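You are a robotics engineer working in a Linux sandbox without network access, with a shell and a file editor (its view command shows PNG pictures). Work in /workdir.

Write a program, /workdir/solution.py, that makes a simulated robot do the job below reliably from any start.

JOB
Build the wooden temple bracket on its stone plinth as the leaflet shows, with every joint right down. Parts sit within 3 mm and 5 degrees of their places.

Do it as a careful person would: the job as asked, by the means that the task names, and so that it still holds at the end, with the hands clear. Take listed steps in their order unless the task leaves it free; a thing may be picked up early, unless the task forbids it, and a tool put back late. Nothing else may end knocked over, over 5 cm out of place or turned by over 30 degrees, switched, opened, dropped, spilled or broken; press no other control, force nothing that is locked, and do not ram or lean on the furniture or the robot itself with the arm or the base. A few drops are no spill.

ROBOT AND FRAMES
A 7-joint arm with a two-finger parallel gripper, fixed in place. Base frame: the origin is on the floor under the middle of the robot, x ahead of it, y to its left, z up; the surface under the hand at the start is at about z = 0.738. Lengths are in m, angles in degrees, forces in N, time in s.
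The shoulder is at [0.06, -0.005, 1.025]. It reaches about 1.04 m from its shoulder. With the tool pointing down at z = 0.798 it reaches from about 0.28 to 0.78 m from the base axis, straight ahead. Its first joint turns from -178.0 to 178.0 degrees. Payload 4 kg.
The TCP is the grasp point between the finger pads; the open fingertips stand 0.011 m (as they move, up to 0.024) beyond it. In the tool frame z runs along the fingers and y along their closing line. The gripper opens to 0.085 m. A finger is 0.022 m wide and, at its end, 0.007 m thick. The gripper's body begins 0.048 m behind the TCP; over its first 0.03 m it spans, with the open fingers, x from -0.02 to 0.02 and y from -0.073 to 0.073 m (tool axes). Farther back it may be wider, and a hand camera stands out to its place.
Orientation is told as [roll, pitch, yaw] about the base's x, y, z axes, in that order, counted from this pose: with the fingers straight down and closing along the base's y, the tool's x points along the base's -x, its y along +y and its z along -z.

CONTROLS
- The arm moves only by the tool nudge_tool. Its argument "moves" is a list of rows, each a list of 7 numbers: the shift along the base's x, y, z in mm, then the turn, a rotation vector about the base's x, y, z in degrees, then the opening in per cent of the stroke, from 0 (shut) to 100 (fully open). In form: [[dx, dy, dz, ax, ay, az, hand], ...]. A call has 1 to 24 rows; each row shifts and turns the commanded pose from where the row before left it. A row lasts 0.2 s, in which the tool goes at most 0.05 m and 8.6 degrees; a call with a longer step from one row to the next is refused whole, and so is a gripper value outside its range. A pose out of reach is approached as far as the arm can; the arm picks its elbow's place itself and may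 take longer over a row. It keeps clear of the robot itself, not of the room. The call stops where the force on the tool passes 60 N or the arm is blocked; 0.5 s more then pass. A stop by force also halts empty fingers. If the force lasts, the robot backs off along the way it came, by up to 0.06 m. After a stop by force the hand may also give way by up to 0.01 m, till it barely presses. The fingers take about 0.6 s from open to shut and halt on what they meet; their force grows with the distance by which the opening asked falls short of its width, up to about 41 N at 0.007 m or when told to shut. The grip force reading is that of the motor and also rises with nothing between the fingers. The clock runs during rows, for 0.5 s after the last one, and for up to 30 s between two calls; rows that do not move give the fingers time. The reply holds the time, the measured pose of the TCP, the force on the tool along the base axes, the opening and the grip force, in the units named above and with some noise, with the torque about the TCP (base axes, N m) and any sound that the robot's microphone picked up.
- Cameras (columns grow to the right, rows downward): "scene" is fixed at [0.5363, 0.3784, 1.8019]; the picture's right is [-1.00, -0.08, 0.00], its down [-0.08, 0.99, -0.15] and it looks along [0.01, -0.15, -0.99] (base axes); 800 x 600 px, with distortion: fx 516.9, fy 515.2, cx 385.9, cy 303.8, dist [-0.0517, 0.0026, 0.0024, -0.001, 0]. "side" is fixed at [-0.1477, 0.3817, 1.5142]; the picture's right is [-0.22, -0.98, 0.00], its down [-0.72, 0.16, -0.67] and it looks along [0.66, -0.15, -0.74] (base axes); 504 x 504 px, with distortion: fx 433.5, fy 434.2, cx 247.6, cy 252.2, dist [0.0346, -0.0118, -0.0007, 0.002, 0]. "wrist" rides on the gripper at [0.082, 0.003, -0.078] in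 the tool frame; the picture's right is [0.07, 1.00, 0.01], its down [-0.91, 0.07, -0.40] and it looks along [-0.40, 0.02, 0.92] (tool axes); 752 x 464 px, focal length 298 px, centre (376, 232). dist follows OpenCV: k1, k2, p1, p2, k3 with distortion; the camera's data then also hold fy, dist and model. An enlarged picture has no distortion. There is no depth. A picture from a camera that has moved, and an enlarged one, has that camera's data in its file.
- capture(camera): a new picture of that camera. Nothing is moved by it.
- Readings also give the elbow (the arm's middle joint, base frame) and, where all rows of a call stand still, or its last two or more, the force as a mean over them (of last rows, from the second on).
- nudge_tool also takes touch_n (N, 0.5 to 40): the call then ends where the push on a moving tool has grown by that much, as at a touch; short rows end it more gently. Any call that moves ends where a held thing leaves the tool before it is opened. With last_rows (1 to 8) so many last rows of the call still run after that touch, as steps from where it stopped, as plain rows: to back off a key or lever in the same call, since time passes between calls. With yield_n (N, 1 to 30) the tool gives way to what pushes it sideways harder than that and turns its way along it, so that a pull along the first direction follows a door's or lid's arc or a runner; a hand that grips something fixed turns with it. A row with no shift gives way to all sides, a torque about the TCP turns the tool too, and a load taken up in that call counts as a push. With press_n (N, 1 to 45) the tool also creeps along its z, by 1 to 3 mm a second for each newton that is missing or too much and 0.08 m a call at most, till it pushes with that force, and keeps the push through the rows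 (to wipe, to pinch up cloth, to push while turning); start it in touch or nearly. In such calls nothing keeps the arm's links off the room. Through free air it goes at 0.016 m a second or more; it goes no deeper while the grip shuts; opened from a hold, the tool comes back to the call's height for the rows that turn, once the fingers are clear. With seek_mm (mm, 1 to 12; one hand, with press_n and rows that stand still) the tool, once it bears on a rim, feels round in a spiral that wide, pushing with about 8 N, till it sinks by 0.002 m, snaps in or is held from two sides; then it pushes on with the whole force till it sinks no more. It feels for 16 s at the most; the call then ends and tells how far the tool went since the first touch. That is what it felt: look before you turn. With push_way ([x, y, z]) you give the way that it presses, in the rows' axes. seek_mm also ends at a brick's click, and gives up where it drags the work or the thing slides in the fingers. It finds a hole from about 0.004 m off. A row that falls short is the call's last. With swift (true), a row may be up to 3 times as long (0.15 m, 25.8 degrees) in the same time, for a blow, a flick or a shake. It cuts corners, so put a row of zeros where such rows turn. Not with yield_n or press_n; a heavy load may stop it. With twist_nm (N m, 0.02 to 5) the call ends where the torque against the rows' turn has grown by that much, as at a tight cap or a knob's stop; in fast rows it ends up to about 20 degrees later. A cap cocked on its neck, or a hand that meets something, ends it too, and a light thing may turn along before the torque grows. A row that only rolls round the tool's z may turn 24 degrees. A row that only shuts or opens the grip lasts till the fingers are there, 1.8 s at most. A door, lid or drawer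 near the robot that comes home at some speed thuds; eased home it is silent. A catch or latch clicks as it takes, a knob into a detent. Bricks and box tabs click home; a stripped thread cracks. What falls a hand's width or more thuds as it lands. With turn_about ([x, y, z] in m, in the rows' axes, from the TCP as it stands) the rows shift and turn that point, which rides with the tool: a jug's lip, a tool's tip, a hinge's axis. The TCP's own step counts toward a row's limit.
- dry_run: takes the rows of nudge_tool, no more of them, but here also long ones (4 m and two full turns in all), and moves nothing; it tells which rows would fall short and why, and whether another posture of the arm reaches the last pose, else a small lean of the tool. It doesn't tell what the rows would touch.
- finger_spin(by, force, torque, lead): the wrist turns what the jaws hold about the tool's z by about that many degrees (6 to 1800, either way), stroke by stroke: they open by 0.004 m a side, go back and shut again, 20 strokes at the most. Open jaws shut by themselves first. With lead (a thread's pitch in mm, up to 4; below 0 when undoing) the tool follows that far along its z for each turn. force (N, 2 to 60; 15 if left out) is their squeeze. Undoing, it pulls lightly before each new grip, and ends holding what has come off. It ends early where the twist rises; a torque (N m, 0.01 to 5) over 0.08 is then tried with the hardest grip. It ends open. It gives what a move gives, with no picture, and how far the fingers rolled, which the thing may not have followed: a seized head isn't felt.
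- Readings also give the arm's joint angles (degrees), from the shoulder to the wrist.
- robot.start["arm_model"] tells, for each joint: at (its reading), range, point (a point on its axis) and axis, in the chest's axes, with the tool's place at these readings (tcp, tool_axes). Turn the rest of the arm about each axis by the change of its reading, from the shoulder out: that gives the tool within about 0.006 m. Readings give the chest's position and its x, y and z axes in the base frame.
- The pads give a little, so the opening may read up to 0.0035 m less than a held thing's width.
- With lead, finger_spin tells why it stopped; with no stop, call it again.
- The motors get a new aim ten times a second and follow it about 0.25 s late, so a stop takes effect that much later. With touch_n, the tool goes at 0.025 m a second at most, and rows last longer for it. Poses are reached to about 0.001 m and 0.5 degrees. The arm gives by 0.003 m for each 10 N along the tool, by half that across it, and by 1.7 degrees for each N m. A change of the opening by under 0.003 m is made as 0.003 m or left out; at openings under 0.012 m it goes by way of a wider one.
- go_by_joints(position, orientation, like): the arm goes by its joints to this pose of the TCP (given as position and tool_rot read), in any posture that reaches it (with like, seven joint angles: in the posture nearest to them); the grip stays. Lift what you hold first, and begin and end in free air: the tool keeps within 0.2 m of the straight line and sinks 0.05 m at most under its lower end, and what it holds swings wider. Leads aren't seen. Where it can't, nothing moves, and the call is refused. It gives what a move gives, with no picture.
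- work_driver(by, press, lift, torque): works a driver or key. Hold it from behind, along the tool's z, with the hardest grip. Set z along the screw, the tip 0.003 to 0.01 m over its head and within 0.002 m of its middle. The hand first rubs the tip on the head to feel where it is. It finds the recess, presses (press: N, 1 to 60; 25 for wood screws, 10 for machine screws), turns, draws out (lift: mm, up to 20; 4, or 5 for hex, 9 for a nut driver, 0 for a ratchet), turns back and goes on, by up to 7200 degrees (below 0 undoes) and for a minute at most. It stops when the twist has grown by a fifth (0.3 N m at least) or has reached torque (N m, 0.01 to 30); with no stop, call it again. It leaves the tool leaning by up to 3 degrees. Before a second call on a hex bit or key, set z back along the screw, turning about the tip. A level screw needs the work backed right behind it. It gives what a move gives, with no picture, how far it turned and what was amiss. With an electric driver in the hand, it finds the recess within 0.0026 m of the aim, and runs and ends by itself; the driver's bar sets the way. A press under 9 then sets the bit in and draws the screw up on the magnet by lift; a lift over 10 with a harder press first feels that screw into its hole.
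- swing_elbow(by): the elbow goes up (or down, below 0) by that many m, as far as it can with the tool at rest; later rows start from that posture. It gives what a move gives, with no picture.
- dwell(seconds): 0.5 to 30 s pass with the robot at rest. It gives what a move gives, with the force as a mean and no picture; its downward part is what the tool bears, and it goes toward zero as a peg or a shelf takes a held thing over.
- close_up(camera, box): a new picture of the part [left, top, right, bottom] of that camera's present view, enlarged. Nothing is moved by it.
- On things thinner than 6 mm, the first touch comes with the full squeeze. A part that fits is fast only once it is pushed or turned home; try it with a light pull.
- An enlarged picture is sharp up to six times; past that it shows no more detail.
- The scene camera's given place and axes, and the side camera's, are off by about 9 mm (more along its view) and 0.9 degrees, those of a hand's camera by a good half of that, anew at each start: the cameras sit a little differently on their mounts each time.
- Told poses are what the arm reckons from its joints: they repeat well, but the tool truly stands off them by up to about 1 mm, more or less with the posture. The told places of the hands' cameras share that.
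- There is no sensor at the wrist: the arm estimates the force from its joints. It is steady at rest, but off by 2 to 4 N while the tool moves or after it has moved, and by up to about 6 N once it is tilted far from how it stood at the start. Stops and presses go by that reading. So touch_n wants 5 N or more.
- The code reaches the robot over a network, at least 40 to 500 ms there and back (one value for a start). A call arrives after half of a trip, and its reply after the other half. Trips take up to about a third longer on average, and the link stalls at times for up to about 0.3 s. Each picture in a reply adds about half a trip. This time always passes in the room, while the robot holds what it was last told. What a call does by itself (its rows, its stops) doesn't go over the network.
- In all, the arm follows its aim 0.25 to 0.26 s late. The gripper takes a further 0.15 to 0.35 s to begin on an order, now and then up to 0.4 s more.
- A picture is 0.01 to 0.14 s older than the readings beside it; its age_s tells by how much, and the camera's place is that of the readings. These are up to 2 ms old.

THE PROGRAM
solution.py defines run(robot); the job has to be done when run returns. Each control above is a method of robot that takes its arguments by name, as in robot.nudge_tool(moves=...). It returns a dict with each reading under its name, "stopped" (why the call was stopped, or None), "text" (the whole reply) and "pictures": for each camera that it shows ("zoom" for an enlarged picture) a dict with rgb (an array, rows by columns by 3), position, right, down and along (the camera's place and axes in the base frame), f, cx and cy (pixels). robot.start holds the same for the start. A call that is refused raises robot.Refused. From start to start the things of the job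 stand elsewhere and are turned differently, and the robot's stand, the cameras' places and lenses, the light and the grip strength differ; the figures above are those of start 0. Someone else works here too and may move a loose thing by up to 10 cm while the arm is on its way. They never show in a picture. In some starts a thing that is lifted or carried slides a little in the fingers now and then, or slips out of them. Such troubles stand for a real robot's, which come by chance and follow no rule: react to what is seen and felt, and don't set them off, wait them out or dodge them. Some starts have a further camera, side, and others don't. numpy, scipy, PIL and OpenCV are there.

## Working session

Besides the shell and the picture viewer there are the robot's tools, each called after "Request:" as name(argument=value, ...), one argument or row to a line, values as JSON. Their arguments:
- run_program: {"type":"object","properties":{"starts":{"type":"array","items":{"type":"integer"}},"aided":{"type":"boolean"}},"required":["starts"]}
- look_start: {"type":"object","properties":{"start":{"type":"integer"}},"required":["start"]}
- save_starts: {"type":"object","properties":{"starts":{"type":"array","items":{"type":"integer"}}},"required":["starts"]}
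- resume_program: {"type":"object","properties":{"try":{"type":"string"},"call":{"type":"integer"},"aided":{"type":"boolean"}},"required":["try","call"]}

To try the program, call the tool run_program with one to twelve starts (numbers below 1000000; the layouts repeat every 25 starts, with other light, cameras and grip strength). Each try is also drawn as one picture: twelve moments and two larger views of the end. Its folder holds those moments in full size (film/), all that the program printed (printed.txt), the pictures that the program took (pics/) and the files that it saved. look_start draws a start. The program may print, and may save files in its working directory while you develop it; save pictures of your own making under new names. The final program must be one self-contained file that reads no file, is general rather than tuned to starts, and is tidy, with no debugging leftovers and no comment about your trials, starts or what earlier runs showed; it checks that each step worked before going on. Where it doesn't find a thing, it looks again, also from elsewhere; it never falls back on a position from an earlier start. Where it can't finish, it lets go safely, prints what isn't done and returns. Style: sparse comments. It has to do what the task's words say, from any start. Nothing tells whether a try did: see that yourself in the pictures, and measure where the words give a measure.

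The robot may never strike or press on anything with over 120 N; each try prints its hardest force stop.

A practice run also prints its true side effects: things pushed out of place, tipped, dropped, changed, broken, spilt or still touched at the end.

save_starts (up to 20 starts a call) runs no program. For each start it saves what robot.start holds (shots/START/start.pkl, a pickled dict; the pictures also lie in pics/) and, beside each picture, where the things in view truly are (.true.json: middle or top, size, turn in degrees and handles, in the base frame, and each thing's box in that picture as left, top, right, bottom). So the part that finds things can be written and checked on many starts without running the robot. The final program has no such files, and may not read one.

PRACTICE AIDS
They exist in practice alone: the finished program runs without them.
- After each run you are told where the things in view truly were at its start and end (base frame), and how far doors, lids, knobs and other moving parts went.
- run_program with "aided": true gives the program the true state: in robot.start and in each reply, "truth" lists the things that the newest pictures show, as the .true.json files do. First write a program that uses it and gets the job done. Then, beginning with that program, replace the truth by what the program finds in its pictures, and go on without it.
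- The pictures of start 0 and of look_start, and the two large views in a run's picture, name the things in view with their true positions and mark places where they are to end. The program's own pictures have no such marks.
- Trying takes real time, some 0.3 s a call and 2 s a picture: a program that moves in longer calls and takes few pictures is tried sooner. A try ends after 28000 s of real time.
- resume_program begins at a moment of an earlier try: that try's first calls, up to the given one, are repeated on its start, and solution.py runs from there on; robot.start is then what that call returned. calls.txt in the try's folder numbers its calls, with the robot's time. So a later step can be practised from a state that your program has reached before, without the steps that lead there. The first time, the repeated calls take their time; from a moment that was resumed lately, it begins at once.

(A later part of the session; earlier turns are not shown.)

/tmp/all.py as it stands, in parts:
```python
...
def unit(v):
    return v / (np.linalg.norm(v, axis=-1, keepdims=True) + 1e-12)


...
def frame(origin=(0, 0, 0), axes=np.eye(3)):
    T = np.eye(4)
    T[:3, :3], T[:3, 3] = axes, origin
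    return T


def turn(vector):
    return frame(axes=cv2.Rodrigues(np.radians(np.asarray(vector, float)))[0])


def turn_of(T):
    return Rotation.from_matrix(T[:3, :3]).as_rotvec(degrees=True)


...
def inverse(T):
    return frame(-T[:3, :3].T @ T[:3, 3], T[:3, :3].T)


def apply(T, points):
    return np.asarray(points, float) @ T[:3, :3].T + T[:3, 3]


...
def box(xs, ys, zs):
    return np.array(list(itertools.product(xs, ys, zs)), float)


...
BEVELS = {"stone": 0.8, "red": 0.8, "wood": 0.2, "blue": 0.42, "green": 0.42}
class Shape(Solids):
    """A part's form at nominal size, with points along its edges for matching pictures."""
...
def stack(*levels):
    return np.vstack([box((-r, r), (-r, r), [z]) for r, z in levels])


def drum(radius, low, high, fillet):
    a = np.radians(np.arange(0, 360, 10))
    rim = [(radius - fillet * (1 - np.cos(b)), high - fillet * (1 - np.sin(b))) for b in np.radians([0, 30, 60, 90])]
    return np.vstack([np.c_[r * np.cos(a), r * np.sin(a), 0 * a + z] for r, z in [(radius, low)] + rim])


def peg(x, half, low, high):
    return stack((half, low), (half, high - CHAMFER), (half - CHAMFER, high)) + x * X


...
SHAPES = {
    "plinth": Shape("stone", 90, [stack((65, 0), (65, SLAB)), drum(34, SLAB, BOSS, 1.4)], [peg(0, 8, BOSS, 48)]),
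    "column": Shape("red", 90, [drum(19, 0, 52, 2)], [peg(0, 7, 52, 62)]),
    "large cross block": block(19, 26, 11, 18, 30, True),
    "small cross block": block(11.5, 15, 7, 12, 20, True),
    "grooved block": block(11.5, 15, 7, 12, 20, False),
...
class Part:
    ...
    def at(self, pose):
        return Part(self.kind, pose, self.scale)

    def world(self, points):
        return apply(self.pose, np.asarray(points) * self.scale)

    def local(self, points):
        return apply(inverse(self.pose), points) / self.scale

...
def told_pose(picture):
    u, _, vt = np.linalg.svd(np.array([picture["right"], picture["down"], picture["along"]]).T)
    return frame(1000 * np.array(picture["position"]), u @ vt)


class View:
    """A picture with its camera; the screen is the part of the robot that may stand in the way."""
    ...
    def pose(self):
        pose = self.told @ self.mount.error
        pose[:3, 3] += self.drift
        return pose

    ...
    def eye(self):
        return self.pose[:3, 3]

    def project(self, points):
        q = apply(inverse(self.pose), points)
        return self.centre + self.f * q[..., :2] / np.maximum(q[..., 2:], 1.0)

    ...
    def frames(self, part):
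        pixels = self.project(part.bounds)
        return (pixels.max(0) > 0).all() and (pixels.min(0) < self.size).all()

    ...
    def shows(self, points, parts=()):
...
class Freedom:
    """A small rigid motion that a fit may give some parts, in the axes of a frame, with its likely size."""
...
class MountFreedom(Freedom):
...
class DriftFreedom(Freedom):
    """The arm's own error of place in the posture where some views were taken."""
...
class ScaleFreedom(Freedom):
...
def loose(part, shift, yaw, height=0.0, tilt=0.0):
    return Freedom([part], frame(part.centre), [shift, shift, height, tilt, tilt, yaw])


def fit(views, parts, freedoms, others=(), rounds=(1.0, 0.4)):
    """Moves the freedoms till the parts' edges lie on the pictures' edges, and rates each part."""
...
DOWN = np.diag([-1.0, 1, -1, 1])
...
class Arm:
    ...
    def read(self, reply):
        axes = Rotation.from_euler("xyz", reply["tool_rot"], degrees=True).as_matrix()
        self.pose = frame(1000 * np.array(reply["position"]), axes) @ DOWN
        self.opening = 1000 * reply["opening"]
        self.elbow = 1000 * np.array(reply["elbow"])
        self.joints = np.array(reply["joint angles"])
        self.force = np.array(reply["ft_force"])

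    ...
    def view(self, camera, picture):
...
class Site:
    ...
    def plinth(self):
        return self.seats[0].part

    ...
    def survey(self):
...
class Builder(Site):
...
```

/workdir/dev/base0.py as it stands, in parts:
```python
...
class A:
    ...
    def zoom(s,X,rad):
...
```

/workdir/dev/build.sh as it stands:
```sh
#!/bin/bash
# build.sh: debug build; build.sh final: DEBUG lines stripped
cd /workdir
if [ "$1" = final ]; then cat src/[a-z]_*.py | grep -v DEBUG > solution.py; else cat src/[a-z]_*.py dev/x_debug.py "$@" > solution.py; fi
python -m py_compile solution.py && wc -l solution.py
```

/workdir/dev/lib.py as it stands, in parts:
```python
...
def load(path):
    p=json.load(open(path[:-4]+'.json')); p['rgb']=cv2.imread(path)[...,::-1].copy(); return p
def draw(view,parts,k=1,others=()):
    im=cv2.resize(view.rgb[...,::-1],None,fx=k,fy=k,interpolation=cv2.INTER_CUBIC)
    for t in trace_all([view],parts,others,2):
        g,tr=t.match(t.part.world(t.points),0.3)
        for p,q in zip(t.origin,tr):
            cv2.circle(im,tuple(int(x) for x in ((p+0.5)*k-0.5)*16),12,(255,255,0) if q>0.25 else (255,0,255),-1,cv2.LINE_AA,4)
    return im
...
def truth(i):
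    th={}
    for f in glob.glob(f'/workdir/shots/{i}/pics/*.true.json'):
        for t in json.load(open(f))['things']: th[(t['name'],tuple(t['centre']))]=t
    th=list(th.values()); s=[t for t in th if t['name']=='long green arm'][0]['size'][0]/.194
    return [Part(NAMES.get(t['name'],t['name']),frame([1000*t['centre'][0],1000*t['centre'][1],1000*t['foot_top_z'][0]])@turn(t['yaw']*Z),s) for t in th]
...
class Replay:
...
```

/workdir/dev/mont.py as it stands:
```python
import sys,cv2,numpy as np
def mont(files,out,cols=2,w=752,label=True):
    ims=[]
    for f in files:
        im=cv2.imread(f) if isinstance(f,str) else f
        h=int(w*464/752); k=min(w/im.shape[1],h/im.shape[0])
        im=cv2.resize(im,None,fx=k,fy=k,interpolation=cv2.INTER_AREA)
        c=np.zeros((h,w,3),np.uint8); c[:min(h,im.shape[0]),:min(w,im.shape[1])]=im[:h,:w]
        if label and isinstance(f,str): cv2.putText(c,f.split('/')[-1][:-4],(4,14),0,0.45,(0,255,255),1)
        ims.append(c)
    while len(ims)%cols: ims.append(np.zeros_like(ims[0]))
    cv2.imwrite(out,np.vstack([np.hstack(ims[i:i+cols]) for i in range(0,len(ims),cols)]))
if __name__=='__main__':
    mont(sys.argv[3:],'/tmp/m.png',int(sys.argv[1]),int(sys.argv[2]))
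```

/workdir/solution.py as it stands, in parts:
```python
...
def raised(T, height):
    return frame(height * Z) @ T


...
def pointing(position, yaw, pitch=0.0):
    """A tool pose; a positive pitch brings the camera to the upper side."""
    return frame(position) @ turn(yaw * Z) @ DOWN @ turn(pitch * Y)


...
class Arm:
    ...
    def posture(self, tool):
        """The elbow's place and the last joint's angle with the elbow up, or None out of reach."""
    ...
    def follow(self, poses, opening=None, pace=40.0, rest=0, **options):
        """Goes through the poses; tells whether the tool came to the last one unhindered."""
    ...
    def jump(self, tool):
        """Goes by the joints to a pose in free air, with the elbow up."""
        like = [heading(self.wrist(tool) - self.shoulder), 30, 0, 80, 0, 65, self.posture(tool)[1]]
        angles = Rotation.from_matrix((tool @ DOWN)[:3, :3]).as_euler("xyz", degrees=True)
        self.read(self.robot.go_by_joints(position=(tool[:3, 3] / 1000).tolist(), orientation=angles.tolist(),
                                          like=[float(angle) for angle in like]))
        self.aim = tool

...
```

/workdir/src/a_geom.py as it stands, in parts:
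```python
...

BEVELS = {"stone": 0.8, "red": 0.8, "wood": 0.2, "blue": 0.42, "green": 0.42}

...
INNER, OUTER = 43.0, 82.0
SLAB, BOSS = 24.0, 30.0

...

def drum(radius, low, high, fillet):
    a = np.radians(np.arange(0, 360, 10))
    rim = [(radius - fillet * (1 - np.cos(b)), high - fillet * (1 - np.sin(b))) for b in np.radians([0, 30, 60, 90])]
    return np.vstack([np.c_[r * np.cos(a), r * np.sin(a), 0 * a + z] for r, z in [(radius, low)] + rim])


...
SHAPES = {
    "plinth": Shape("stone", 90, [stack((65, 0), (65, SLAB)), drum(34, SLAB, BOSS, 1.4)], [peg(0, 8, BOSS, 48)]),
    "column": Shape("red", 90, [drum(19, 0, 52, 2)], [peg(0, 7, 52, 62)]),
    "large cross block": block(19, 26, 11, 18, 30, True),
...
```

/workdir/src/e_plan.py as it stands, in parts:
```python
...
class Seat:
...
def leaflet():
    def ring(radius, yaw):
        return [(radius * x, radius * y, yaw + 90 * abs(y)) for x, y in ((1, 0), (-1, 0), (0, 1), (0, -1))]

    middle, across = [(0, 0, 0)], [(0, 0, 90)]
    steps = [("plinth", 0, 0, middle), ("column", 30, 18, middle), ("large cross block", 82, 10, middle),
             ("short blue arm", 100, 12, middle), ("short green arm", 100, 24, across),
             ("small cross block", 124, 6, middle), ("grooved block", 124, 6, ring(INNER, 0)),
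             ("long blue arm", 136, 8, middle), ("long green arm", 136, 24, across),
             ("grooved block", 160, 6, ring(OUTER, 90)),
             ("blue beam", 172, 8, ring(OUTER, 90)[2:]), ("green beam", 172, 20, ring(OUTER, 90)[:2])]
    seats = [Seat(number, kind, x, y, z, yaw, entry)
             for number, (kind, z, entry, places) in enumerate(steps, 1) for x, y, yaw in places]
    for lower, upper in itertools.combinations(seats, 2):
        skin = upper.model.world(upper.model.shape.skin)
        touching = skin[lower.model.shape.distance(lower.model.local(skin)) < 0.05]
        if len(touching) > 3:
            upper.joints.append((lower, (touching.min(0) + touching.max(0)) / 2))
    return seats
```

View /tmp/m.png

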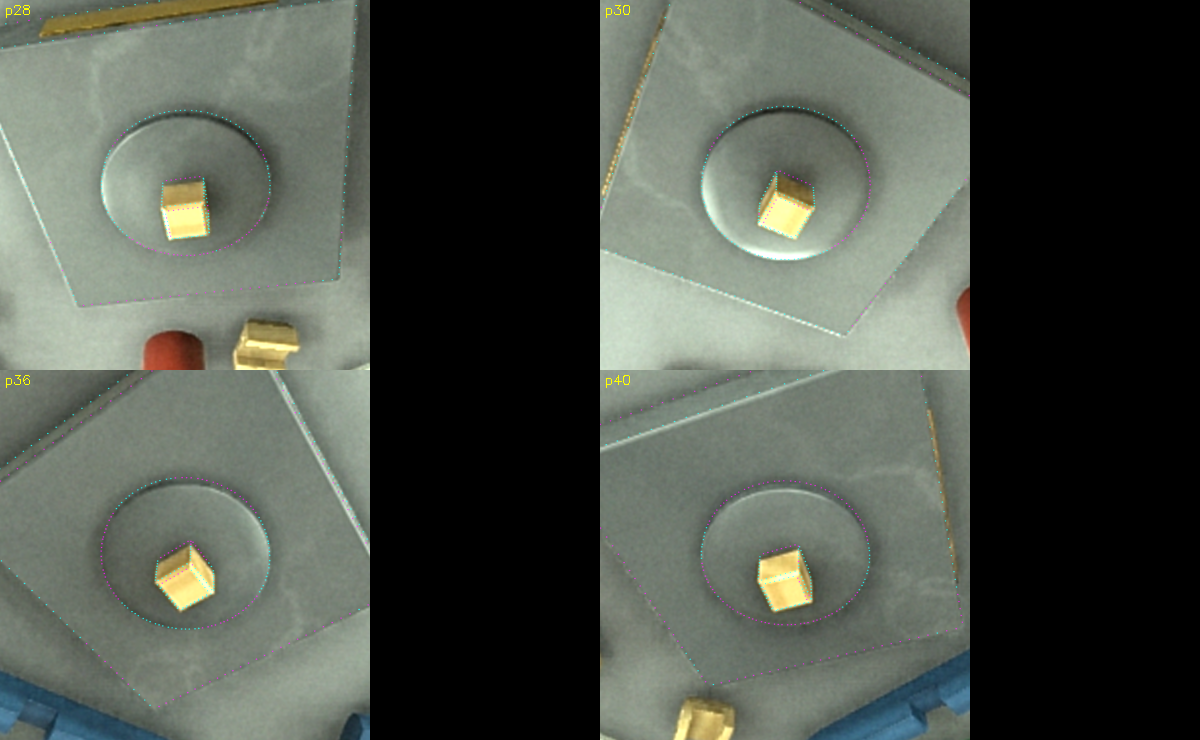

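```bash
cd /workdir && cat > /tmp/t.py <<'E'
exec(open('/workdir/dev/lib.py').read())
R=Replay('009_start1'); B=Builder(Arm(R))
views=[]
op=B.arm.picture
def pic(*a):
    v=op(*a); v.n=R.n
    if a[0]=='wrist': views.append(v)
    return v
B.arm.picture=pic
B.survey()
P=B.plinth
# edge energy maps over (r,z) for square and round rings, camera-facing and far sides
def energy(kind,rs,zs):
    out=np.zeros((len(zs),len(rs))); cnt=out.copy()+1e-9
    for v in views:
        if not v.frames(P): continue
        g=cv2.GaussianBlur(v.rgb.astype(np.float32),(0,0),0.6); gx=cv2.Sobel(g,-1,1,0)/8; gy=cv2.Sobel(g,-1,0,1)/8
        for i,z in enumerate(zs):
            for j,r in enumerate(rs):
                if kind=='sq':
                    pts=np.vstack([apply(turn(a*Z),box(np.linspace(-.8,.8,12)*r,[r],[z])) for a in (0,90,180,270)]); ws=np.vstack([apply(turn(a*Z),[X]*12) for a in (0,90,180,270)])
                else:
                    a=np.radians(np.arange(0,360,6)); pts=np.c_[r*np.cos(a),r*np.sin(a),0*a+z]; ws=np.c_[-np.sin(a),np.cos(a),0*a]
                w=P.world(pts); ok=v.shows(w)
                if kind=='sq' and r<12 and z<42: ok&=((P.local(v.eye)-pts)*np.cross(Z,ws)).sum(1)>40
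                if not ok.any(): continue
                px=v.project(w[ok]); n=unit(v.project(P.world(pts[ok]+.1*ws[ok]))-px)[:,::-1]*(1,-1)
                m=px[None].astype(np.float32)
                d=np.linalg.norm(cv2.remap(gx,m,None,1)[0]*n[:,:1]+cv2.remap(gy,m,None,1)[0]*n[:,1:],axis=1)
                out[i,j]+=d.sum(); cnt[i,j]+=len(d)
    return out/cnt
np.set_printoptions(precision=1)
for kind,rs,zs in (('sq',np.arange(7,9.1,.5),np.arange(28,40,1.)),('sq',np.arange(63,67,.5),np.arange(20,30,1.)),('o',np.arange(30,36,.5),np.arange(22,37,1.))):
    e=energy(kind,rs,zs); print(kind,'  ',rs)
    for z,row in zip(zs,e): print(z,row)
E
python /tmp/t.py; python - <<'E'
import cv2,glob
import numpy as np
print(sorted(glob.glob('/workdir/runs/005_start11/pics/*zoom.png'))[:200].__len__(), sorted(glob.glob('/workdir/runs/00[34]_*/pics/*zoom.png')))
E
```

```text
sq    [7.  7.5 8.  8.5 9. ]
28.0 [21.1 16.1 10.7  7.1  5.4]
29.0 [23.8 19.4 13.5  8.6  5.9]
30.0 [25.9 22.7 17.  10.9  6.9]
31.0 [27.8 26.  20.8 14.2  8.6]
32.0 [28.2 29.  25.2 18.2 11.4]
33.0 [25.8 29.7 29.2 23.3 15.3]
34.0 [21.2 27.1 30.6 28.2 20.8]
35.0 [16.9 22.1 28.  30.  25.9]
36.0 [14.6 17.4 23.1 27.9 28. ]
37.0 [14.2 14.9 18.5 23.8 26.6]
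38.0 [15.  14.2 15.5 19.7 23.6]
39.0 [16.3 14.7 14.4 16.7 20.4]
sq    [63.  63.5 64.  64.5 65.  65.5 66.  66.5]
20.0 [5.6 6.3 6.3 6.9 7.4 7.3 7.2 6.6]
21.0 [5.5 6.9 7.3 7.6 8.  7.8 7.1 6.6]
22.0 [5.8 7.4 8.4 8.5 8.6 8.1 7.1 6.6]
23.0 [6.4 7.9 9.3 9.3 8.8 8.1 7.3 6. ]
24.0 [7.1 9.  9.5 9.4 8.8 8.3 6.9 5.4]
25.0 [7.9 9.7 9.6 8.6 8.9 8.1 6.4 4.9]
26.0 [8.3 9.6 9.  8.1 8.3 7.4 5.9 4.6]
27.0 [7.9 8.5 8.5 7.9 7.1 6.7 5.8 4.6]
28.0 [7.  7.6 7.8 7.5 6.5 5.9 5.6 4.8]
29.0 [6.4 6.8 7.  6.9 6.2 5.3 5.3 4.8]
o    [30.  30.5 31.  31.5 32.  32.5 33.  33.5 34.  34.5 35.  35.5]
22.0 [5.6 5.9 6.2 6.4 6.8 7.2 7.2 7.1 6.9 6.7 6.3 5.9]
23.0 [5.  5.5 5.9 6.4 6.6 7.1 7.6 7.8 7.6 7.2 6.6 6. ]
24.0 [4.4 5.  5.6 6.2 6.7 6.9 7.8 8.4 8.4 7.9 7.  6. ]
25.0 [4.1 4.6 5.2 5.9 6.7 7.2 7.7 8.8 9.1 8.5 7.3 6. ]
26.0 [3.9 4.3 4.9 5.6 6.5 7.4 8.1 8.8 9.4 8.9 7.8 6.6]
27.0 [3.6 4.2 4.7 5.3 6.1 7.5 8.6 9.2 9.5 9.5 8.4 6.8]
28.0 [ 3.4  4.   4.6  5.   5.4  6.9  8.9 10.4 10.6  9.8  8.2  6.4]
29.0 [ 3.4  3.9  4.3  4.6  4.8  6.   9.3 12.  12.1  9.8  7.2  5.3]
30.0 [ 3.4  3.7  3.8  3.9  4.4  6.4  9.5 12.2 12.6  9.9  6.4  4.4]
31.0 [ 3.3  3.4  3.4  3.9  5.1  6.9  9.4 11.1 11.3  9.5  6.6  4.6]
32.0 [3.  3.3 3.9 4.6 5.6 7.  8.5 9.6 9.5 8.6 7.1 5.5]
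33.0 [3.3 3.9 4.4 5.  5.7 6.6 7.4 8.  8.1 7.7 7.  6.2]
34.0 [3.9 4.3 4.7 4.9 5.4 6.  6.5 6.9 7.  7.  6.7 6.3]
35.0 [4.2 4.3 4.5 4.7 5.1 5.6 5.9 6.1 6.2 6.3 6.3 6.1]
36.0 [4.  4.1 4.2 4.4 4.9 5.3 5.5 5.6 5.6 5.7 5.8 5.9]
94 ['/workdir/runs/003_start2/pics/001_zoom.png', '/workdir/runs/003_start2/pics/002_zoom.png', '/workdir/runs/003_start2/pics/003_zoom.png', '/workdir/runs/003_start2/pics/004_zoom.png', '/workdir/runs/003_start2/pics/005_zoom.png', '/workdir/runs/003_start2/pics/006_zoom.png', '/workdir/runs/003_start2/pics/007_zoom.png', '/workdir/runs/003_start2/pics/008_zoom.png', '/workdir/runs/003_start2/pics/009_zoom.png', '/workdir/runs/003_start2/pics/010_zoom.png', '/workdir/runs/003_start2/pics/011_zoom.png', '/workdir/runs/003_start2/pics/012_zoom.png', '/workdir/runs/003_start2/pics/013_zoom.png', '/workdir/runs/004_start11/pics/007_zoom.png', '/workdir/runs/004_start11/pics/014_zoom.png', '/workdir/runs/004_start11/pics/021_zoom.png', '/workdir/runs/004_start11/pics/028_zoom.png']
```

```bash
cd /workdir && cat src/[a-f]_*.py > solution.py; cat >> solution.py <<'E'
def run(robot):
    import pickle
    st,log=pickle.load(open('/workdir/runs/009_start1/log.pkl','rb')) if False else (None,None)
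    class A(Arm):
        def __init__(s, robot):
            s.robot=robot; s.read(robot.start); s.aim,s.asked=s.pose,s.opening
            s.shoulder=np.array([60,-5,1025.]); s.upper,s.fore,s.hand=420.7,314.5,309.5; s.reach=720
    arm=A(robot)
    c=np.array([581,52,765.])
    for az in (-119,-29,16,200):
        # camera on the low side, looking at the plinth at a flat angle
        tool=pointing(c-apply(turn(az*Z),-45*X)+25*Z,az+180,-32)
        if not arm.posture(tool) or not arm.posture(raised(tool,100)): print('no',az); continue
        arm.jump(raised(tool,100)); arm.follow([tool],85,rest=2)
        robot.capture(camera='wrist'); robot.close_up(camera='wrist',box=[188,140,564,372])
        arm.follow([raised(tool,100)])
E
```

```text
(no output)
```

Request:
resume_program(
  try="009_start1",
  call=59,
)

```text
start 1: the program ran to its end; ended at 91 s after 5 calls; force stops 0; side effects: none; picture: runs/011_start1/film.png
truly, at the start (base frame, m): stone plinth middle [0.581, 0.052, 0.758], turned -119.0 degrees; round column middle [0.686, -0.039, 0.765], turned 119.0 degrees; large cross block middle [0.387, -0.221, 0.749], turned -133.0 degrees; short blue arm middle [0.424, 0.153, 0.749], turned 112.0 degrees; short green arm middle [0.453, 0.269, 0.749], turned 110.0 degrees; grooved block middle [0.513, -0.097, 0.744], turned 104.0 degrees; grooved block middle [0.422, -0.323, 0.744], turned 147.0 degrees; grooved block middle [0.575, -0.11, 0.744], turned -149.0 degrees; grooved block middle [0.706, 0.012, 0.744], turned 41.0 degrees; small cross block middle [0.381, -0.072, 0.744], turned 36.0 degrees; long blue arm middle [0.608, 0.182, 0.749], turned -5.0 degrees; long green arm middle [0.589, 0.262, 0.749], turned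 -12.0 degrees; grooved block middle [0.618, -0.268, 0.744], turned 119.0 degrees; grooved block middle [0.712, 0.102, 0.744], turned -156.0 degrees; grooved block middle [0.621, -0.153, 0.744], turned -67.0 degrees; grooved block middle [0.53, -0.2, 0.744], turned -39.0 degrees
truly, at the end (base frame, m): stone plinth middle [0.581, 0.052, 0.758], turned -119.0 degrees; round column middle [0.686, -0.039, 0.765], turned 119.0 degrees; large cross block middle [0.387, -0.221, 0.749], turned -133.0 degrees; short blue arm middle [0.424, 0.153, 0.749], turned 112.0 degrees; short green arm middle [0.453, 0.269, 0.749], turned 110.0 degrees; grooved block middle [0.513, -0.097, 0.744], turned 104.0 degrees; grooved block middle [0.422, -0.323, 0.744], turned 147.0 degrees; grooved block middle [0.575, -0.11, 0.744], turned -149.0 degrees; grooved block middle [0.706, 0.012, 0.744], turned 41.0 degrees; small cross block middle [0.381, -0.072, 0.744], turned 36.0 degrees; long blue arm middle [0.608, 0.182, 0.749], turned -5.0 degrees; long green arm middle [0.589, 0.262, 0.749], turned -12.0 degrees; grooved block middle [0.618, -0.268, 0.744], turned 119.0 degrees; grooved block middle [0.712, 0.102, 0.744], turned -156.0 degrees; grooved block middle [0.621, -0.153, 0.744], turned -67.0 degrees; grooved block middle [0.53, -0.2, 0.744], turned -39.0 degrees
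no -29
no 16
no 200
```

```bash
cd /workdir && ls runs/011_start1/pics | tail -4; cat > /tmp/t.py <<'E'
exec(open('/workdir/dev/lib.py').read())
R=Replay('009_start1'); B=Builder(Arm(R)); B.survey()
pickle.dump((B.arm.mounts['wrist'].error,B.plinth.pose,B.scale),open('/tmp/c.pkl','wb'))
f=sorted(glob.glob('/workdir/runs/011_start1/pics/*zoom.png'))[-1]
v=View(load(f),B.arm.mounts['wrist'])
cv2.imwrite('/tmp/m.png',np.clip(1.7*draw(v,[B.plinth],2),0,255).astype(np.uint8))
E
python /tmp/t.py
```

```text
074_wrist.json
074_wrist.png
075_zoom.json
075_zoom.png
```

View /tmp/m.png

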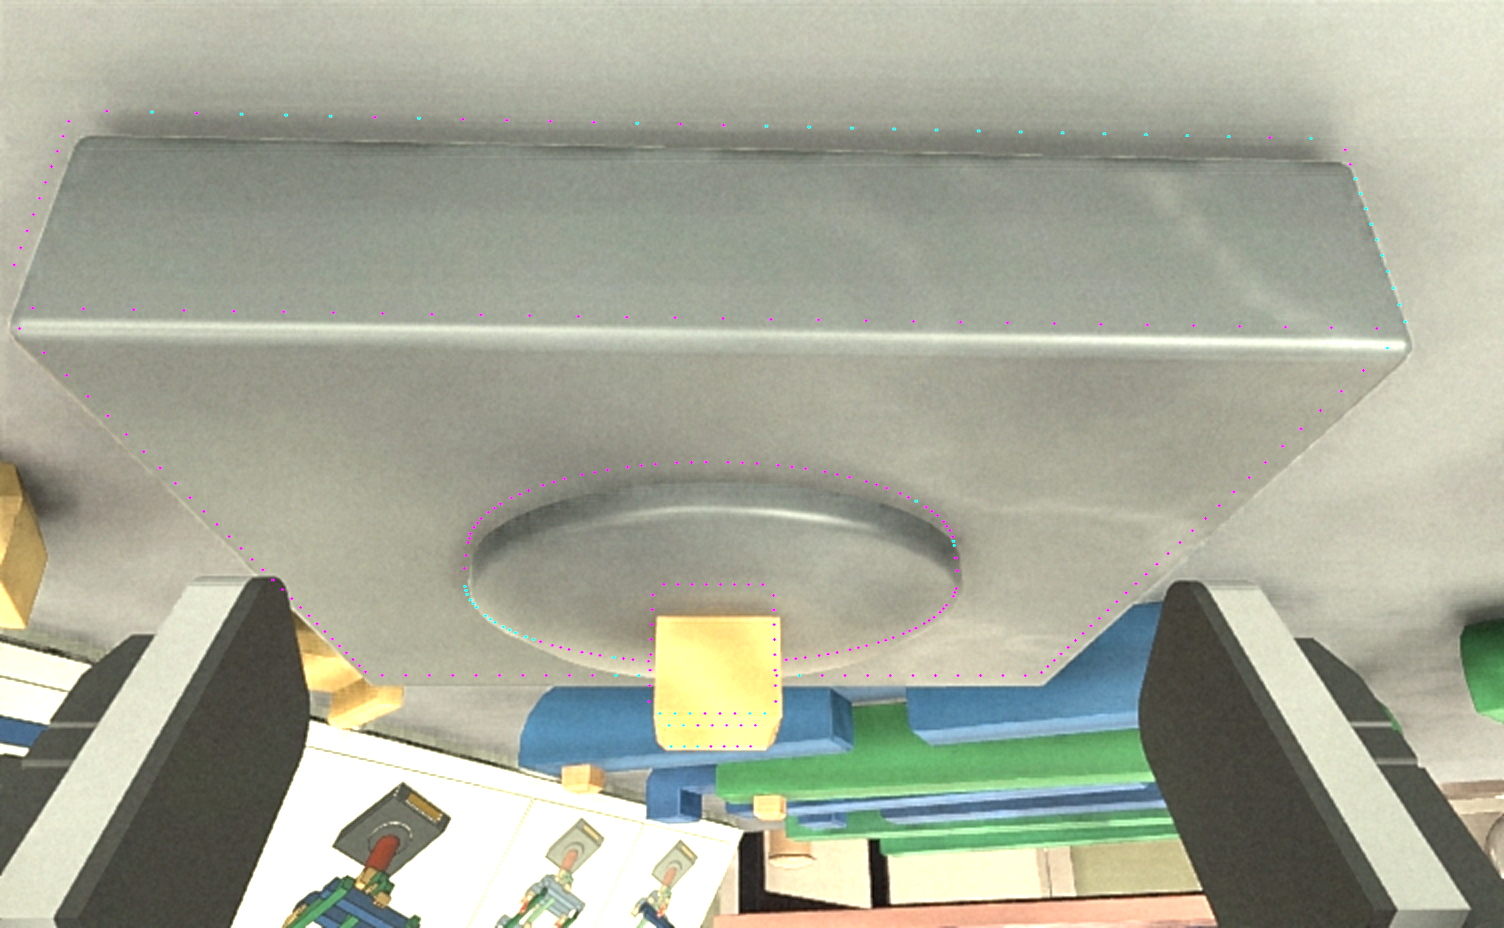

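```bash
cd /workdir && cat > /tmp/t.py <<'E'
exec(open('/workdir/dev/lib.py').read())
R=Replay('009_start1'); B=Builder(Arm(R))
views=[]
op=B.arm.picture
def pic(*a):
    v=op(*a); v.n=R.n
    if a[0]=='wrist': views.append(v)
    return v
B.arm.picture=pic
B.survey()
M=B.arm.mounts['wrist']; e0=M.error.copy()
def ld(f):
    p=load(f); B.arm.pose=told_pose(p)@inverse(B.arm.camera); B.arm.opening=85; return B.arm.view('wrist',p)
z=ld('/workdir/runs/011_start1/pics/075_zoom.png'); w=ld('/workdir/runs/011_start1/pics/074_wrist.png')
views+=[z,w]
for low,slab,fil,bev in [(0,26,1.4,.8),(1,26,1.4,.8),(2,26,1.4,.8),(1,26,2.5,.8),(1,26,4,.8),(1,26,2.5,1.2),(0,26,2.5,1.2),(2,26,2.5,1.2),(1,27,2.5,1.2),(2,28,2.5,1.2),(1,25,2.5,1.2)]:
    BEVELS['stone']=bev
    SHAPES['plinth']=Shape("stone", 90, [stack((65, low), (65, slab)), drum(34, slab, 34, fil)], [peg(0, 8, 34, 48)])
    P=Part('plinth',B.plinth.pose.copy(),B.scale); L=[p.at(p.pose.copy()) for p in B.loose]; M.error=e0.copy()
    for v in views: v.drift=np.zeros(3)
    fr=[Freedom([P]+L,np.eye(4),[0,0,3,0,0,0]),ScaleFreedom(L,.02),ScaleFreedom([P],.02),MountFreedom(M,[3,3,3,.4,.4,.4])]+[loose(p,3,3) for p in [P]+L]+[DriftFreedom([v],.15) for v in views[:-2]]+[DriftFreedom(views[-2:],.5)]
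    fit(views,[P]+L,fr,rounds=(1.5,.8,.4))
    q=P.quality; fit([z],[P],[loose(P,0,0)],rounds=(.4,))
    print(low,slab,fil,bev,'q %.3f %.3f'%(q,P.quality),'s %.4f %.4f'%(P.scale,L[0].scale),P.pose[:3,3],z.drift)
    cv2.imwrite(f'/tmp/z{low}_{slab}_{fil}_{bev}.png',np.clip(1.7*draw(z,[P],2),0,255).astype(np.uint8))
print(truth(1)[0].scale)
E
python /tmp/t.py
```

```text
0 26 1.4 0.8 q 0.618 0.640 s 0.9772 0.9849 [581.43  51.24 734.11] [ 0.29 -0.52 -0.21]
1 26 1.4 0.8 q 0.610 0.601 s 0.9782 0.9849 [581.4   51.21 734.1 ] [ 0.25 -0.59 -0.2 ]
2 26 1.4 0.8 q 0.616 0.700 s 0.9786 0.9850 [581.39  51.24 734.08] [ 0.23 -0.63 -0.21]
1 26 2.5 0.8 q 0.620 0.590 s 0.9782 0.9850 [581.4   51.19 734.1 ] [ 0.25 -0.59 -0.2 ]
1 26 4 0.8 q 0.634 0.610 s 0.9787 0.9850 [581.38  51.14 734.1 ] [ 0.25 -0.61 -0.18]
1 26 2.5 1.2 q 0.618 0.564 s 0.9797 0.9849 [581.41  51.22 734.09] [ 0.25 -0.59 -0.21]
0 26 2.5 1.2 q 0.621 0.572 s 0.9790 0.9850 [581.43  51.22 734.1 ] [ 0.29 -0.51 -0.22]
2 26 2.5 1.2 q 0.625 0.688 s 0.9806 0.9850 [581.38  51.22 734.08] [ 0.25 -0.61 -0.22]
1 27 2.5 1.2 q 0.609 0.475 s 0.9768 0.9852 [581.36  51.12 734.06] [ 0.23 -0.51 -0.09]
2 28 2.5 1.2 q 0.578 0.251 s 0.9755 0.9851 [581.36  51.01 734.07] [ 0.21 -0.68 -0.15]
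1 25 2.5 1.2 q 0.590 0.272 s 0.9796 0.9849 [581.48  51.27 734.11] [ 0.24 -0.6  -0.16]
0.9896907216494846
```

View /tmp/z2_26_2.5_1.2.png

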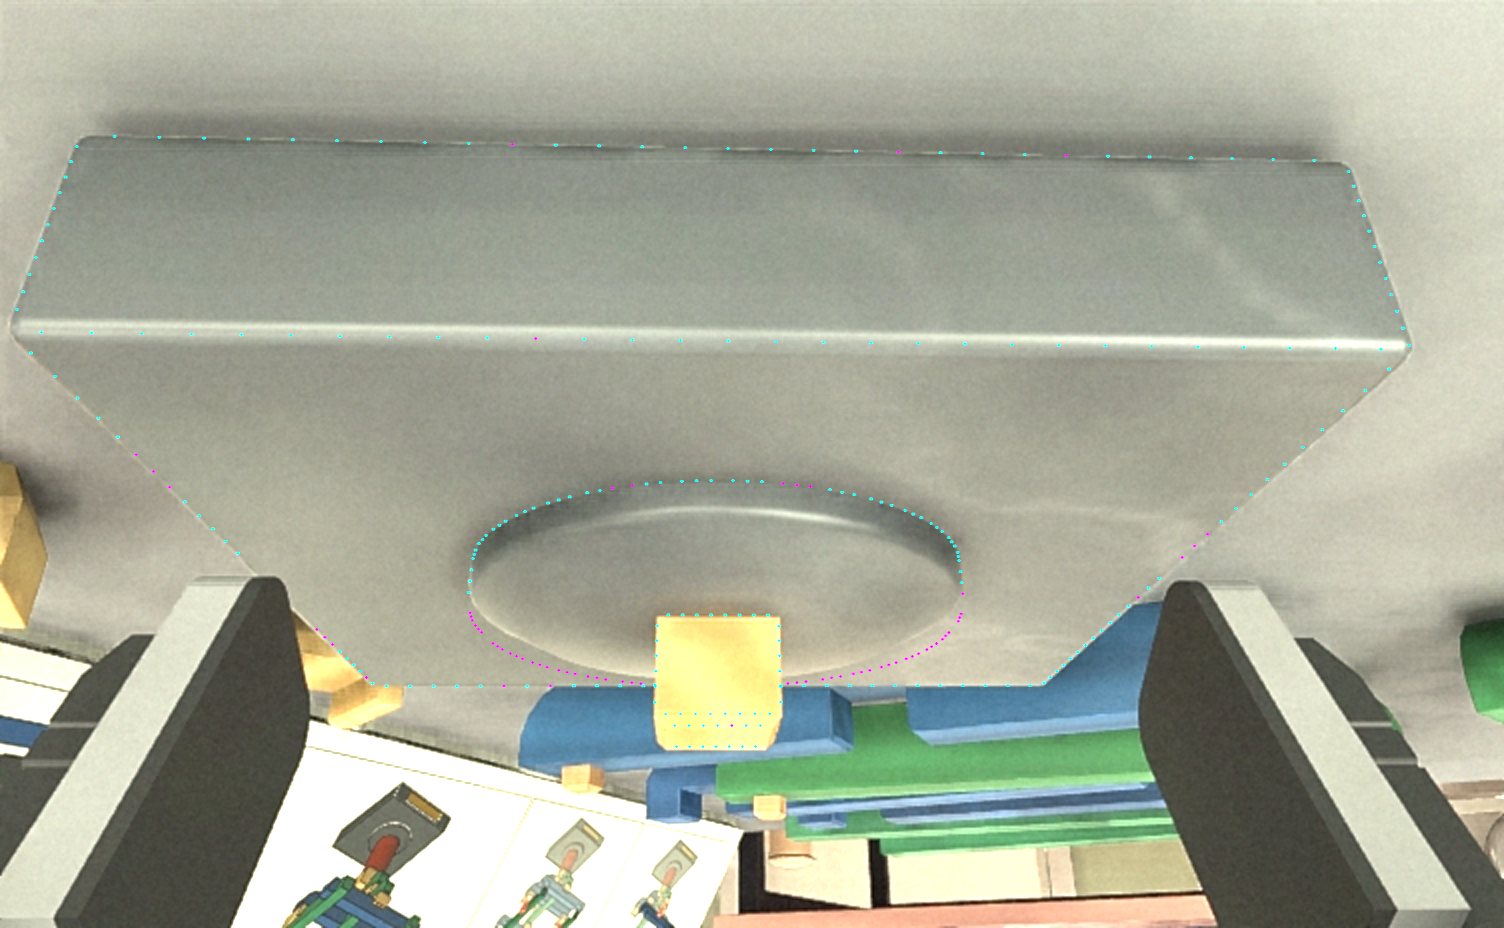

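```bash
cd /workdir && python - <<'E'
s=open('src/a_geom.py').read()
s=s.replace('''def drum(radius, low, high, fillet):
    a = np.radians(np.arange(0, 360, 10))
    rim = [(radius - fillet * (1 - np.cos(b)), high - fillet * (1 - np.sin(b))) for b in np.radians([0, 30, 60, 90])]
    return np.vstack([np.c_[r * np.cos(a), r * np.sin(a), 0 * a + z] for r, z in [(radius, low)] + rim])
''','''def drum(*levels):
    a = np.radians(np.arange(0, 360, 10))
    return np.vstack([np.c_[r * np.cos(a), r * np.sin(a), 0 * a + z] for r, z in levels])
''')
s=s.replace('SLAB, BOSS = 24.0, 30.0','SLAB, BOSS = 26.0, 34.0')
s=s.replace('''    "plinth": Shape("stone", 90, [stack((65, 0), (65, SLAB)), drum(34, SLAB, BOSS, 1.4)], [peg(0, 8, BOSS, 48)]),
    "column": Shape("red", 90, [drum(19, 0, 52, 2)], [peg(0, 7, 52, 62)]),''','''    "plinth": Shape("stone", 90, [stack((65, 2), (65, SLAB)), drum((34, SLAB), (34, 30), (33, 31.3), (28, BOSS))],
                    [peg(0, 8, BOSS, 48)]),
    "column": Shape("red", 90, [drum((19, 0), (19, 50), (18.7, 51), (18, 51.7), (17, 52))], [peg(0, 7, 52, 62)]),''')
s=s.replace('"stone": 0.8','"stone": 1.2')
open('src/a_geom.py','w').write(s)
s=open('src/e_plan.py').read()
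s=s.replace('''    steps = [("plinth", 0, 0, middle), ("column", 30, 18, middle), ("large cross block", 82, 10, middle),
             ("short blue arm", 100, 12, middle), ("short green arm", 100, 24, across),
             ("small cross block", 124, 6, middle), ("grooved block", 124, 6, ring(INNER, 0)),
             ("long blue arm", 136, 8, middle), ("long green arm", 136, 24, across),
             ("grooved block", 160, 6, ring(OUTER, 90)),
             ("blue beam", 172, 8, ring(OUTER, 90)[2:]), ("green beam", 172, 20, ring(OUTER, 90)[:2])]''','''    steps = [("plinth", 0, 0, middle), ("column", BOSS, 14, middle), ("large cross block", 86, 10, middle),
             ("short blue arm", 104, 12, middle), ("short green arm", 104, 24, across),
             ("small cross block", 128, 6, middle), ("grooved block", 128, 6, ring(INNER, 0)),
             ("long blue arm", 140, 8, middle), ("long green arm", 140, 24, across),
             ("grooved block", 164, 6, ring(OUTER, 90)),
             ("blue beam", 176, 8, ring(OUTER, 90)[2:]), ("green beam", 176, 20, ring(OUTER, 90)[:2])]''')
open('src/e_plan.py','w').write(s)
t=open('/tmp/t.py').read()
a=t.index('for low,slab'); b=t.index("    P=Part('plinth'")
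t=t[:a]+'''low=slab=0
for fil,bev in [([(34,30),(33,31.3),(28,34)],1.2),([(34,30),(33,31.3),(28,34)],1.5),([(34,30),(28,34)],1.2),([(34,30),(26,34)],1.2),([(34,30),(24,34)],1.2),([(34,29),(33,30.6),(27,34)],1.2),([(34,31),(27,34)],1.2),([(34,30),(30,34)],1.2),([(34,29.3),(33.4,30.3),(26,34)],1.2)]:
    BEVELS['stone']=bev
    SHAPES['plinth']=Shape("stone", 90, [stack((65, 2), (65, 26)), drum((34,26),*fil)], [peg(0, 8, 34, 48)])
'''+t[b:]
t=t.replace("    cv2.imwrite","    #")
open('/tmp/t.py','w').write(t)
E
python /tmp/t.py
```

```text
0 0 [(34, 30), (33, 31.3), (28, 34)] 1.2 q 0.656 0.841 s 0.9815 0.9850 [581.35  51.08 734.1 ] [ 0.22 -0.67 -0.18]
0 0 [(34, 30), (33, 31.3), (28, 34)] 1.5 q 0.654 0.798 s 0.9827 0.9850 [581.35  51.09 734.09] [ 0.24 -0.63 -0.19]
0 0 [(34, 30), (28, 34)] 1.2 q 0.657 0.869 s 0.9820 0.9850 [581.34  51.05 734.1 ] [ 0.19 -0.68 -0.18]
0 0 [(34, 30), (26, 34)] 1.2 q 0.657 0.893 s 0.9823 0.9850 [581.34  51.04 734.1 ] [ 0.19 -0.7  -0.19]
0 0 [(34, 30), (24, 34)] 1.2 q 0.652 0.832 s 0.9823 0.9850 [581.33  51.04 734.1 ] [ 0.19 -0.7  -0.17]
0 0 [(34, 29), (33, 30.6), (27, 34)] 1.2 q 0.654 0.906 s 0.9822 0.9849 [581.34  51.09 734.11] [ 0.2  -0.68 -0.17]
0 0 [(34, 31), (27, 34)] 1.2 q 0.657 0.835 s 0.9815 0.9850 [581.34  51.12 734.07] [ 0.21 -0.67 -0.2 ]
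0 0 [(34, 30), (30, 34)] 1.2 q 0.626 0.726 s 0.9819 0.9850 [581.35  51.05 734.1 ] [ 0.2  -0.69 -0.18]
0 0 [(34, 29.3), (33.4, 30.3), (26, 34)] 1.2 q 0.655 0.909 s 0.9821 0.9849 [581.35  51.1  734.11] [ 0.2  -0.67 -0.18]
0.9896907216494846
```

```bash
cd /workdir && sed -i 's/drum((34, SLAB), (34, 30), (33, 31.3), (28, BOSS))/drum((34, SLAB), (34, 29.3), (33.4, 30.3), (26, BOSS))/' src/a_geom.py && dev/build.sh
```

```text
1626 solution.py
```

Request:
run_program(
  starts=[1],
)

```text
start 1: the program ran to its end; ended at 93 s after 70 calls; force stops 0; side effects: wj column is still touched; picture: runs/012_start1/film.png
truly, at the start (base frame, m): stone plinth middle [0.581, 0.052, 0.758], turned -119.0 degrees; round column middle [0.686, -0.039, 0.765], turned 119.0 degrees; large cross block middle [0.387, -0.221, 0.749], turned -133.0 degrees; short blue arm middle [0.424, 0.153, 0.749], turned 112.0 degrees; short green arm middle [0.453, 0.269, 0.749], turned 110.0 degrees; grooved block middle [0.513, -0.097, 0.744], turned 104.0 degrees; grooved block middle [0.422, -0.323, 0.744], turned 147.0 degrees; grooved block middle [0.575, -0.11, 0.744], turned -149.0 degrees; grooved block middle [0.706, 0.012, 0.744], turned 41.0 degrees; small cross block middle [0.381, -0.072, 0.744], turned 36.0 degrees; long blue arm middle [0.608, 0.182, 0.749], turned -5.0 degrees; long green arm middle [0.589, 0.262, 0.749], turned -12.0 degrees; grooved block middle [0.618, -0.268, 0.744], turned 119.0 degrees; grooved block middle [0.712, 0.102, 0.744], turned -156.0 degrees; grooved block middle [0.621, -0.153, 0.744], turned -67.0 degrees; grooved block middle [0.53, -0.2, 0.744], turned -39.0 degrees
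truly, at the end (base frame, m): stone plinth middle [0.581, 0.052, 0.758], turned -119.0 degrees; round column middle [0.58, 0.051, 0.819], turned -30.0 degrees; large cross block middle [0.387, -0.221, 0.749], turned -133.0 degrees; short blue arm middle [0.424, 0.153, 0.749], turned 112.0 degrees; short green arm middle [0.453, 0.269, 0.749], turned 110.0 degrees; grooved block middle [0.513, -0.097, 0.744], turned 104.0 degrees; grooved block middle [0.422, -0.323, 0.744], turned 147.0 degrees; grooved block middle [0.575, -0.11, 0.744], turned -149.0 degrees; grooved block middle [0.706, 0.012, 0.744], turned 41.0 degrees; small cross block middle [0.381, -0.072, 0.744], turned 36.0 degrees; long blue arm middle [0.608, 0.182, 0.749], turned -5.0 degrees; long green arm middle [0.589, 0.262, 0.749], turned -12.0 degrees; grooved block middle [0.618, -0.268, 0.744], turned 119.0 degrees; grooved block middle [0.712, 0.102, 0.744], turned -156.0 degrees; grooved block middle [0.621, -0.153, 0.744], turned -67.0 degrees; grooved block middle [0.53, -0.2, 0.744], turned -39.0 degrees
3.77] 0.88 0.00
 57   62   61 found grooved block [ 527.25 -206.04  743.77] 0.88 0.00
 57   62   61 found long green arm [586.27 265.83 748.67] 0.88 0.00
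 57   62   61 found large cross block [ 381.59 -227.43  748.67] 0.88 0.00
 57   62   61 found grooved block [711.87 103.48 743.77] 0.87 0.00
 57   62   61 found short green arm [447.34 272.86 748.67] 0.86 0.00
 57   62   61 found grooved block [ 617.2  -274.95  743.77] 0.84 0.00
 57   62   61 found grooved block [ 619.94 -157.28  743.77] 0.83 0.00
 57   62   61 found long blue arm [605.34 184.63 748.67] 0.82 0.00
 57   62   61 found green beam [603.56 464.78 743.77] 0.80 0.00
 57   62   61 found blue beam [637.29 309.42 743.77] 0.77 0.00
 57   62   61 found grooved block [ 509.38 -100.48  743.77] 0.68 0.00
 57   62   62 found grooved block [ 585.12 -485.91  743.77] 0.62 180.00
 57   62   65 calibrated 734.10 0.99 [0.37 0.66 0.69 0.72 0.72 0.74 0.74 0.75 0.78 0.79 0.82 0.83 0.86 0.88 0.88 0.9  0.9  0.91 0.95] Counter()
 57   62   65 plaque [0. 0. 1. 0.]
 57   62   65 === plan column 0.28 (7 23.64 15.00 [-9.38  0.   51.81])
 59   77   70 locate column [0.39 0.38 0.5 ] 0.99
 62   82   72 gripped 37.50 37.43 [1.4 2.1 0.4]
 65   88   78 held [ 3.21 -0.43  1.63] [-0.37  0.09  2.94] (0.91)
 65   88   78 tower [-0.63 -0.12 -1.15] 0.85 (0.85)
 65   88   78   sight [ 0.33  8.59 31.24] [ 0.32  0.29 -2.52] F [ 0.3  0.3 -0.2]
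 67   90   80 held [ 0.08 -0.25 -0.22] [ 1.04 -0.11 -2.03] (0.99)
 67   90   80 tower [-0.43  0.18  0.1 ] 0.81 (0.81)
 67   90   80   sight [ 0.33  4.6  17.48] [-0.06  0.31  2.42] F [ 0.7  0.8 -0.1]
 68   92   81 stopped stopped in row 7: the force on the tool changed by as much as was asked; the commanded pose now lies on the row's line, as far along as the tool got [1.  0.9 0. ]
 69   92   82 held [-0.91  0.1  -0.42] [ 0.29 -1.54 -1.29] (0.99)
 69   92   82 tower [ 0.24 -0.19  0.13] 0.87 (0.87)
 69   92   82   sight [ 0.57  3.74 15.55] [-1.51 -0.24  1.53] F [1.  0.9 0. ]
Traceback (most recent call last):
  File "solution.py", line 1623, in run
    _run(_spy)
    ~~~~^^^^^^
  File "solution.py", line 1582, in run
    Builder(Arm(robot)).build()
    ~~~~~~~~~~~~~~~~~~~~~~~~~^^
  File "solution.py", line 1578, in build
    self.fill(seat)
    ~~~~~~~~~^^^^^^
  File "solution.py", line 1566, in fill
    self.insert(seat, way)
    ~~~~~~~~~~~^^^^^^^^^^^
  File "solution.py", line 1544, in insert
    raise Trouble(f"the {seat.kind} does not go down")
<run_path>.Trouble: the column does not go down
```

```bash
cd /workdir && cat > dev/calls.py <<'E'
import sys
exec(open('/workdir/dev/lib.py').read())
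st,log=pickle.load(open(glob.glob(f'/workdir/runs/{sys.argv[1]}*')[0]+'/log.pkl','rb'))[:2]
a,b=int(sys.argv[2]),int(sys.argv[3])
def pose(p,r): return frame(1000*np.array(p),Rotation.from_euler('xyz',r,degrees=True).as_matrix())@DOWN
aim=pose(st['position'],st['tool_rot'])
np.set_printoptions(precision=1)
for i,(n,kw,r) in enumerate(log,1):
    if isinstance(r,str):
        if a<=i<=b: print(i,n,'REFUSED',r)
        continue
    if n=='go_by_joints': aim=pose(kw['position'],kw['orientation'])
    elif n=='nudge_tool':
        for m in kw['moves']: aim=frame(aim[:3,3]+m[:3],(turn(m[3:6])@aim)[:3,:3])
    else: continue
    P=pose(r['position'],r['tool_rot'])
    if a<=i<=b: print(i,n[:5],len(kw.get('moves',[])),'t',r['time_s'],P[:3,3],'err',P[:3,3]-aim[:3,3],turn_of(P@inverse(aim)),'F',r['ft_force'],'o',r['opening'],r['grip_force'],np.array(r['joint angles']).round().astype(int),(r['stopped'] or '')[:60], [l for l in r['text'].splitlines() if l.split(':')[0] not in r and not l.startswith('stopped')] if len(sys.argv)>4 else '')
    if r['stopped']: aim=P
E
python dev/calls.py 012 35 70 v
```

```text
35 nudge 13 t 44.9 [588.1  22.7 900. ] err [ 0.5 -0.7  1. ] [ 0.2 -0.1 -0.1] F [1.3, 1.5, 0.9] o 0.0851 0.0 [  8  41  20  77 -23  71 -47]  []
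37 nudge 10 t 47.5 [569.7  22.7 968.7] err [ 0.9 -1.5  1.3] [ 0.  -0.2 -0. ] F [0.9, 1.5, 0.6] o 0.0851 0.0 [ 23  33  35  81 -19  72 -90]  []
39 nudge 10 t 50.2 [552.2  29.4 888.3] err [ 0.8 -1.2  0.4] [ 0.2  0.2 -0. ] F [1.7, 0.5, -1.2] o 0.0851 0.0 [  22   31   36  104  -42   48 -102]  []
41 nudge 24 t 58.1 [ 443.5 -225.5 1012.5] err [ 1.2 -1.3  0.2] [ 0.1 -0.1  0.2] F [0.7, 0.3, 0.0] o 0.0851 0.0 [ -9   5  16 115  13  36  44]  []
42 nudge 7 t 60.8 [ 425.4 -270.3 1034.2] err [ 2.1 -1.8  0.3] [-0.  -0.1  0. ] F [0.5, -0.4, -0.3] o 0.0851 0.1 [-49   4   0 114 -30  39 127]  []
44 nudge 5 t 62.5 [ 425.4 -270.4 1034.2] err [ 2.1 -1.9  0.3] [-0.  -0.1  0. ] F [0.5, -0.4, -0.4] o 0.0851 0.1 [-49   4   0 114 -30  39 127]  []
58 nudge 21 t 76.7 [690.6 -46.  835.4] err [ 2.9 -2.4  1.2] [0.1 0.2 0.2] F [1.5, 2.1, 1.2] o 0.0513 0.2 [-14  63 -10  44  -4  82 123]  []
60 nudge 2 t 77.7 [690.8 -45.2 819.1] err [ 2.4 -2.1  0.4] [0.1 0.  0. ] F [1.5, 2.1, 0.8] o 0.0513 0.1 [-13  64 -10  43  -3  82 127]  []
61 nudge 8 t 79.9 [691.3 -45.2 787.8] err [ 2.9 -2.1  0.7] [ 0.1  0.  -0.1] F [1.4, 2.0, 0.4] o 0.0513 0.1 [-13  67 -10  44  -3  79 127]  []
62 nudge 2 t 81.7 [691.4 -45.2 788.1] err [ 3.  -2.1  1. ] [ 0.1 -0.   0. ] F [1.4, 2.1, 0.4] o 0.0375 32.8 [-13  66 -10  44  -3  79 127]  []
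63 nudge 3 t 82.9 [691.3 -45.4 802. ] err [ 2.9 -2.3  0.9] [ 0.1 -0.   0. ] F [1.5, 1.9, -1.1] o 0.0375 33.2 [-13  66 -10  44  -3  80 127]  []
64 nudge 24 t 88.4 [580.7  50.5 850.4] err [ 3.1 -2.7  0.5] [-0.  -0.1  0.4] F [0.3, 0.3, -0.2] o 0.0375 33.3 [ 38  39  42 102 -28  37 -14]  []
66 nudge 4 t 89.9 [577.2  52.4 836.3] err [ 3.4 -2.  -0.2] [-0.1  0.   0.1] F [0.7, 0.8, -0.1] o 0.0375 32.8 [ 37  40  39 103 -28  34 -11]  []
68 nudge 13 t 91.9 [577.7  52.7 834.6] err [ 4.3 -2.4 15.1] [-0.1  0.1  0.2] F [1.0, 0.9, 0.0] o 0.0375 32.4 [ 38  41  40 103 -28  35 -14] stopped in row 7: the force on the tool changed by as much a []
70 nudge 3 t 93.2 [572.8  55.3 841.3] err [-0.6  0.   0.2] [-0.1 -0.2  0.1] F [1.0, 0.8, -1.1] o 0.0375 32.7 [ 41  40  43 104 -27  33 -17]  []
```

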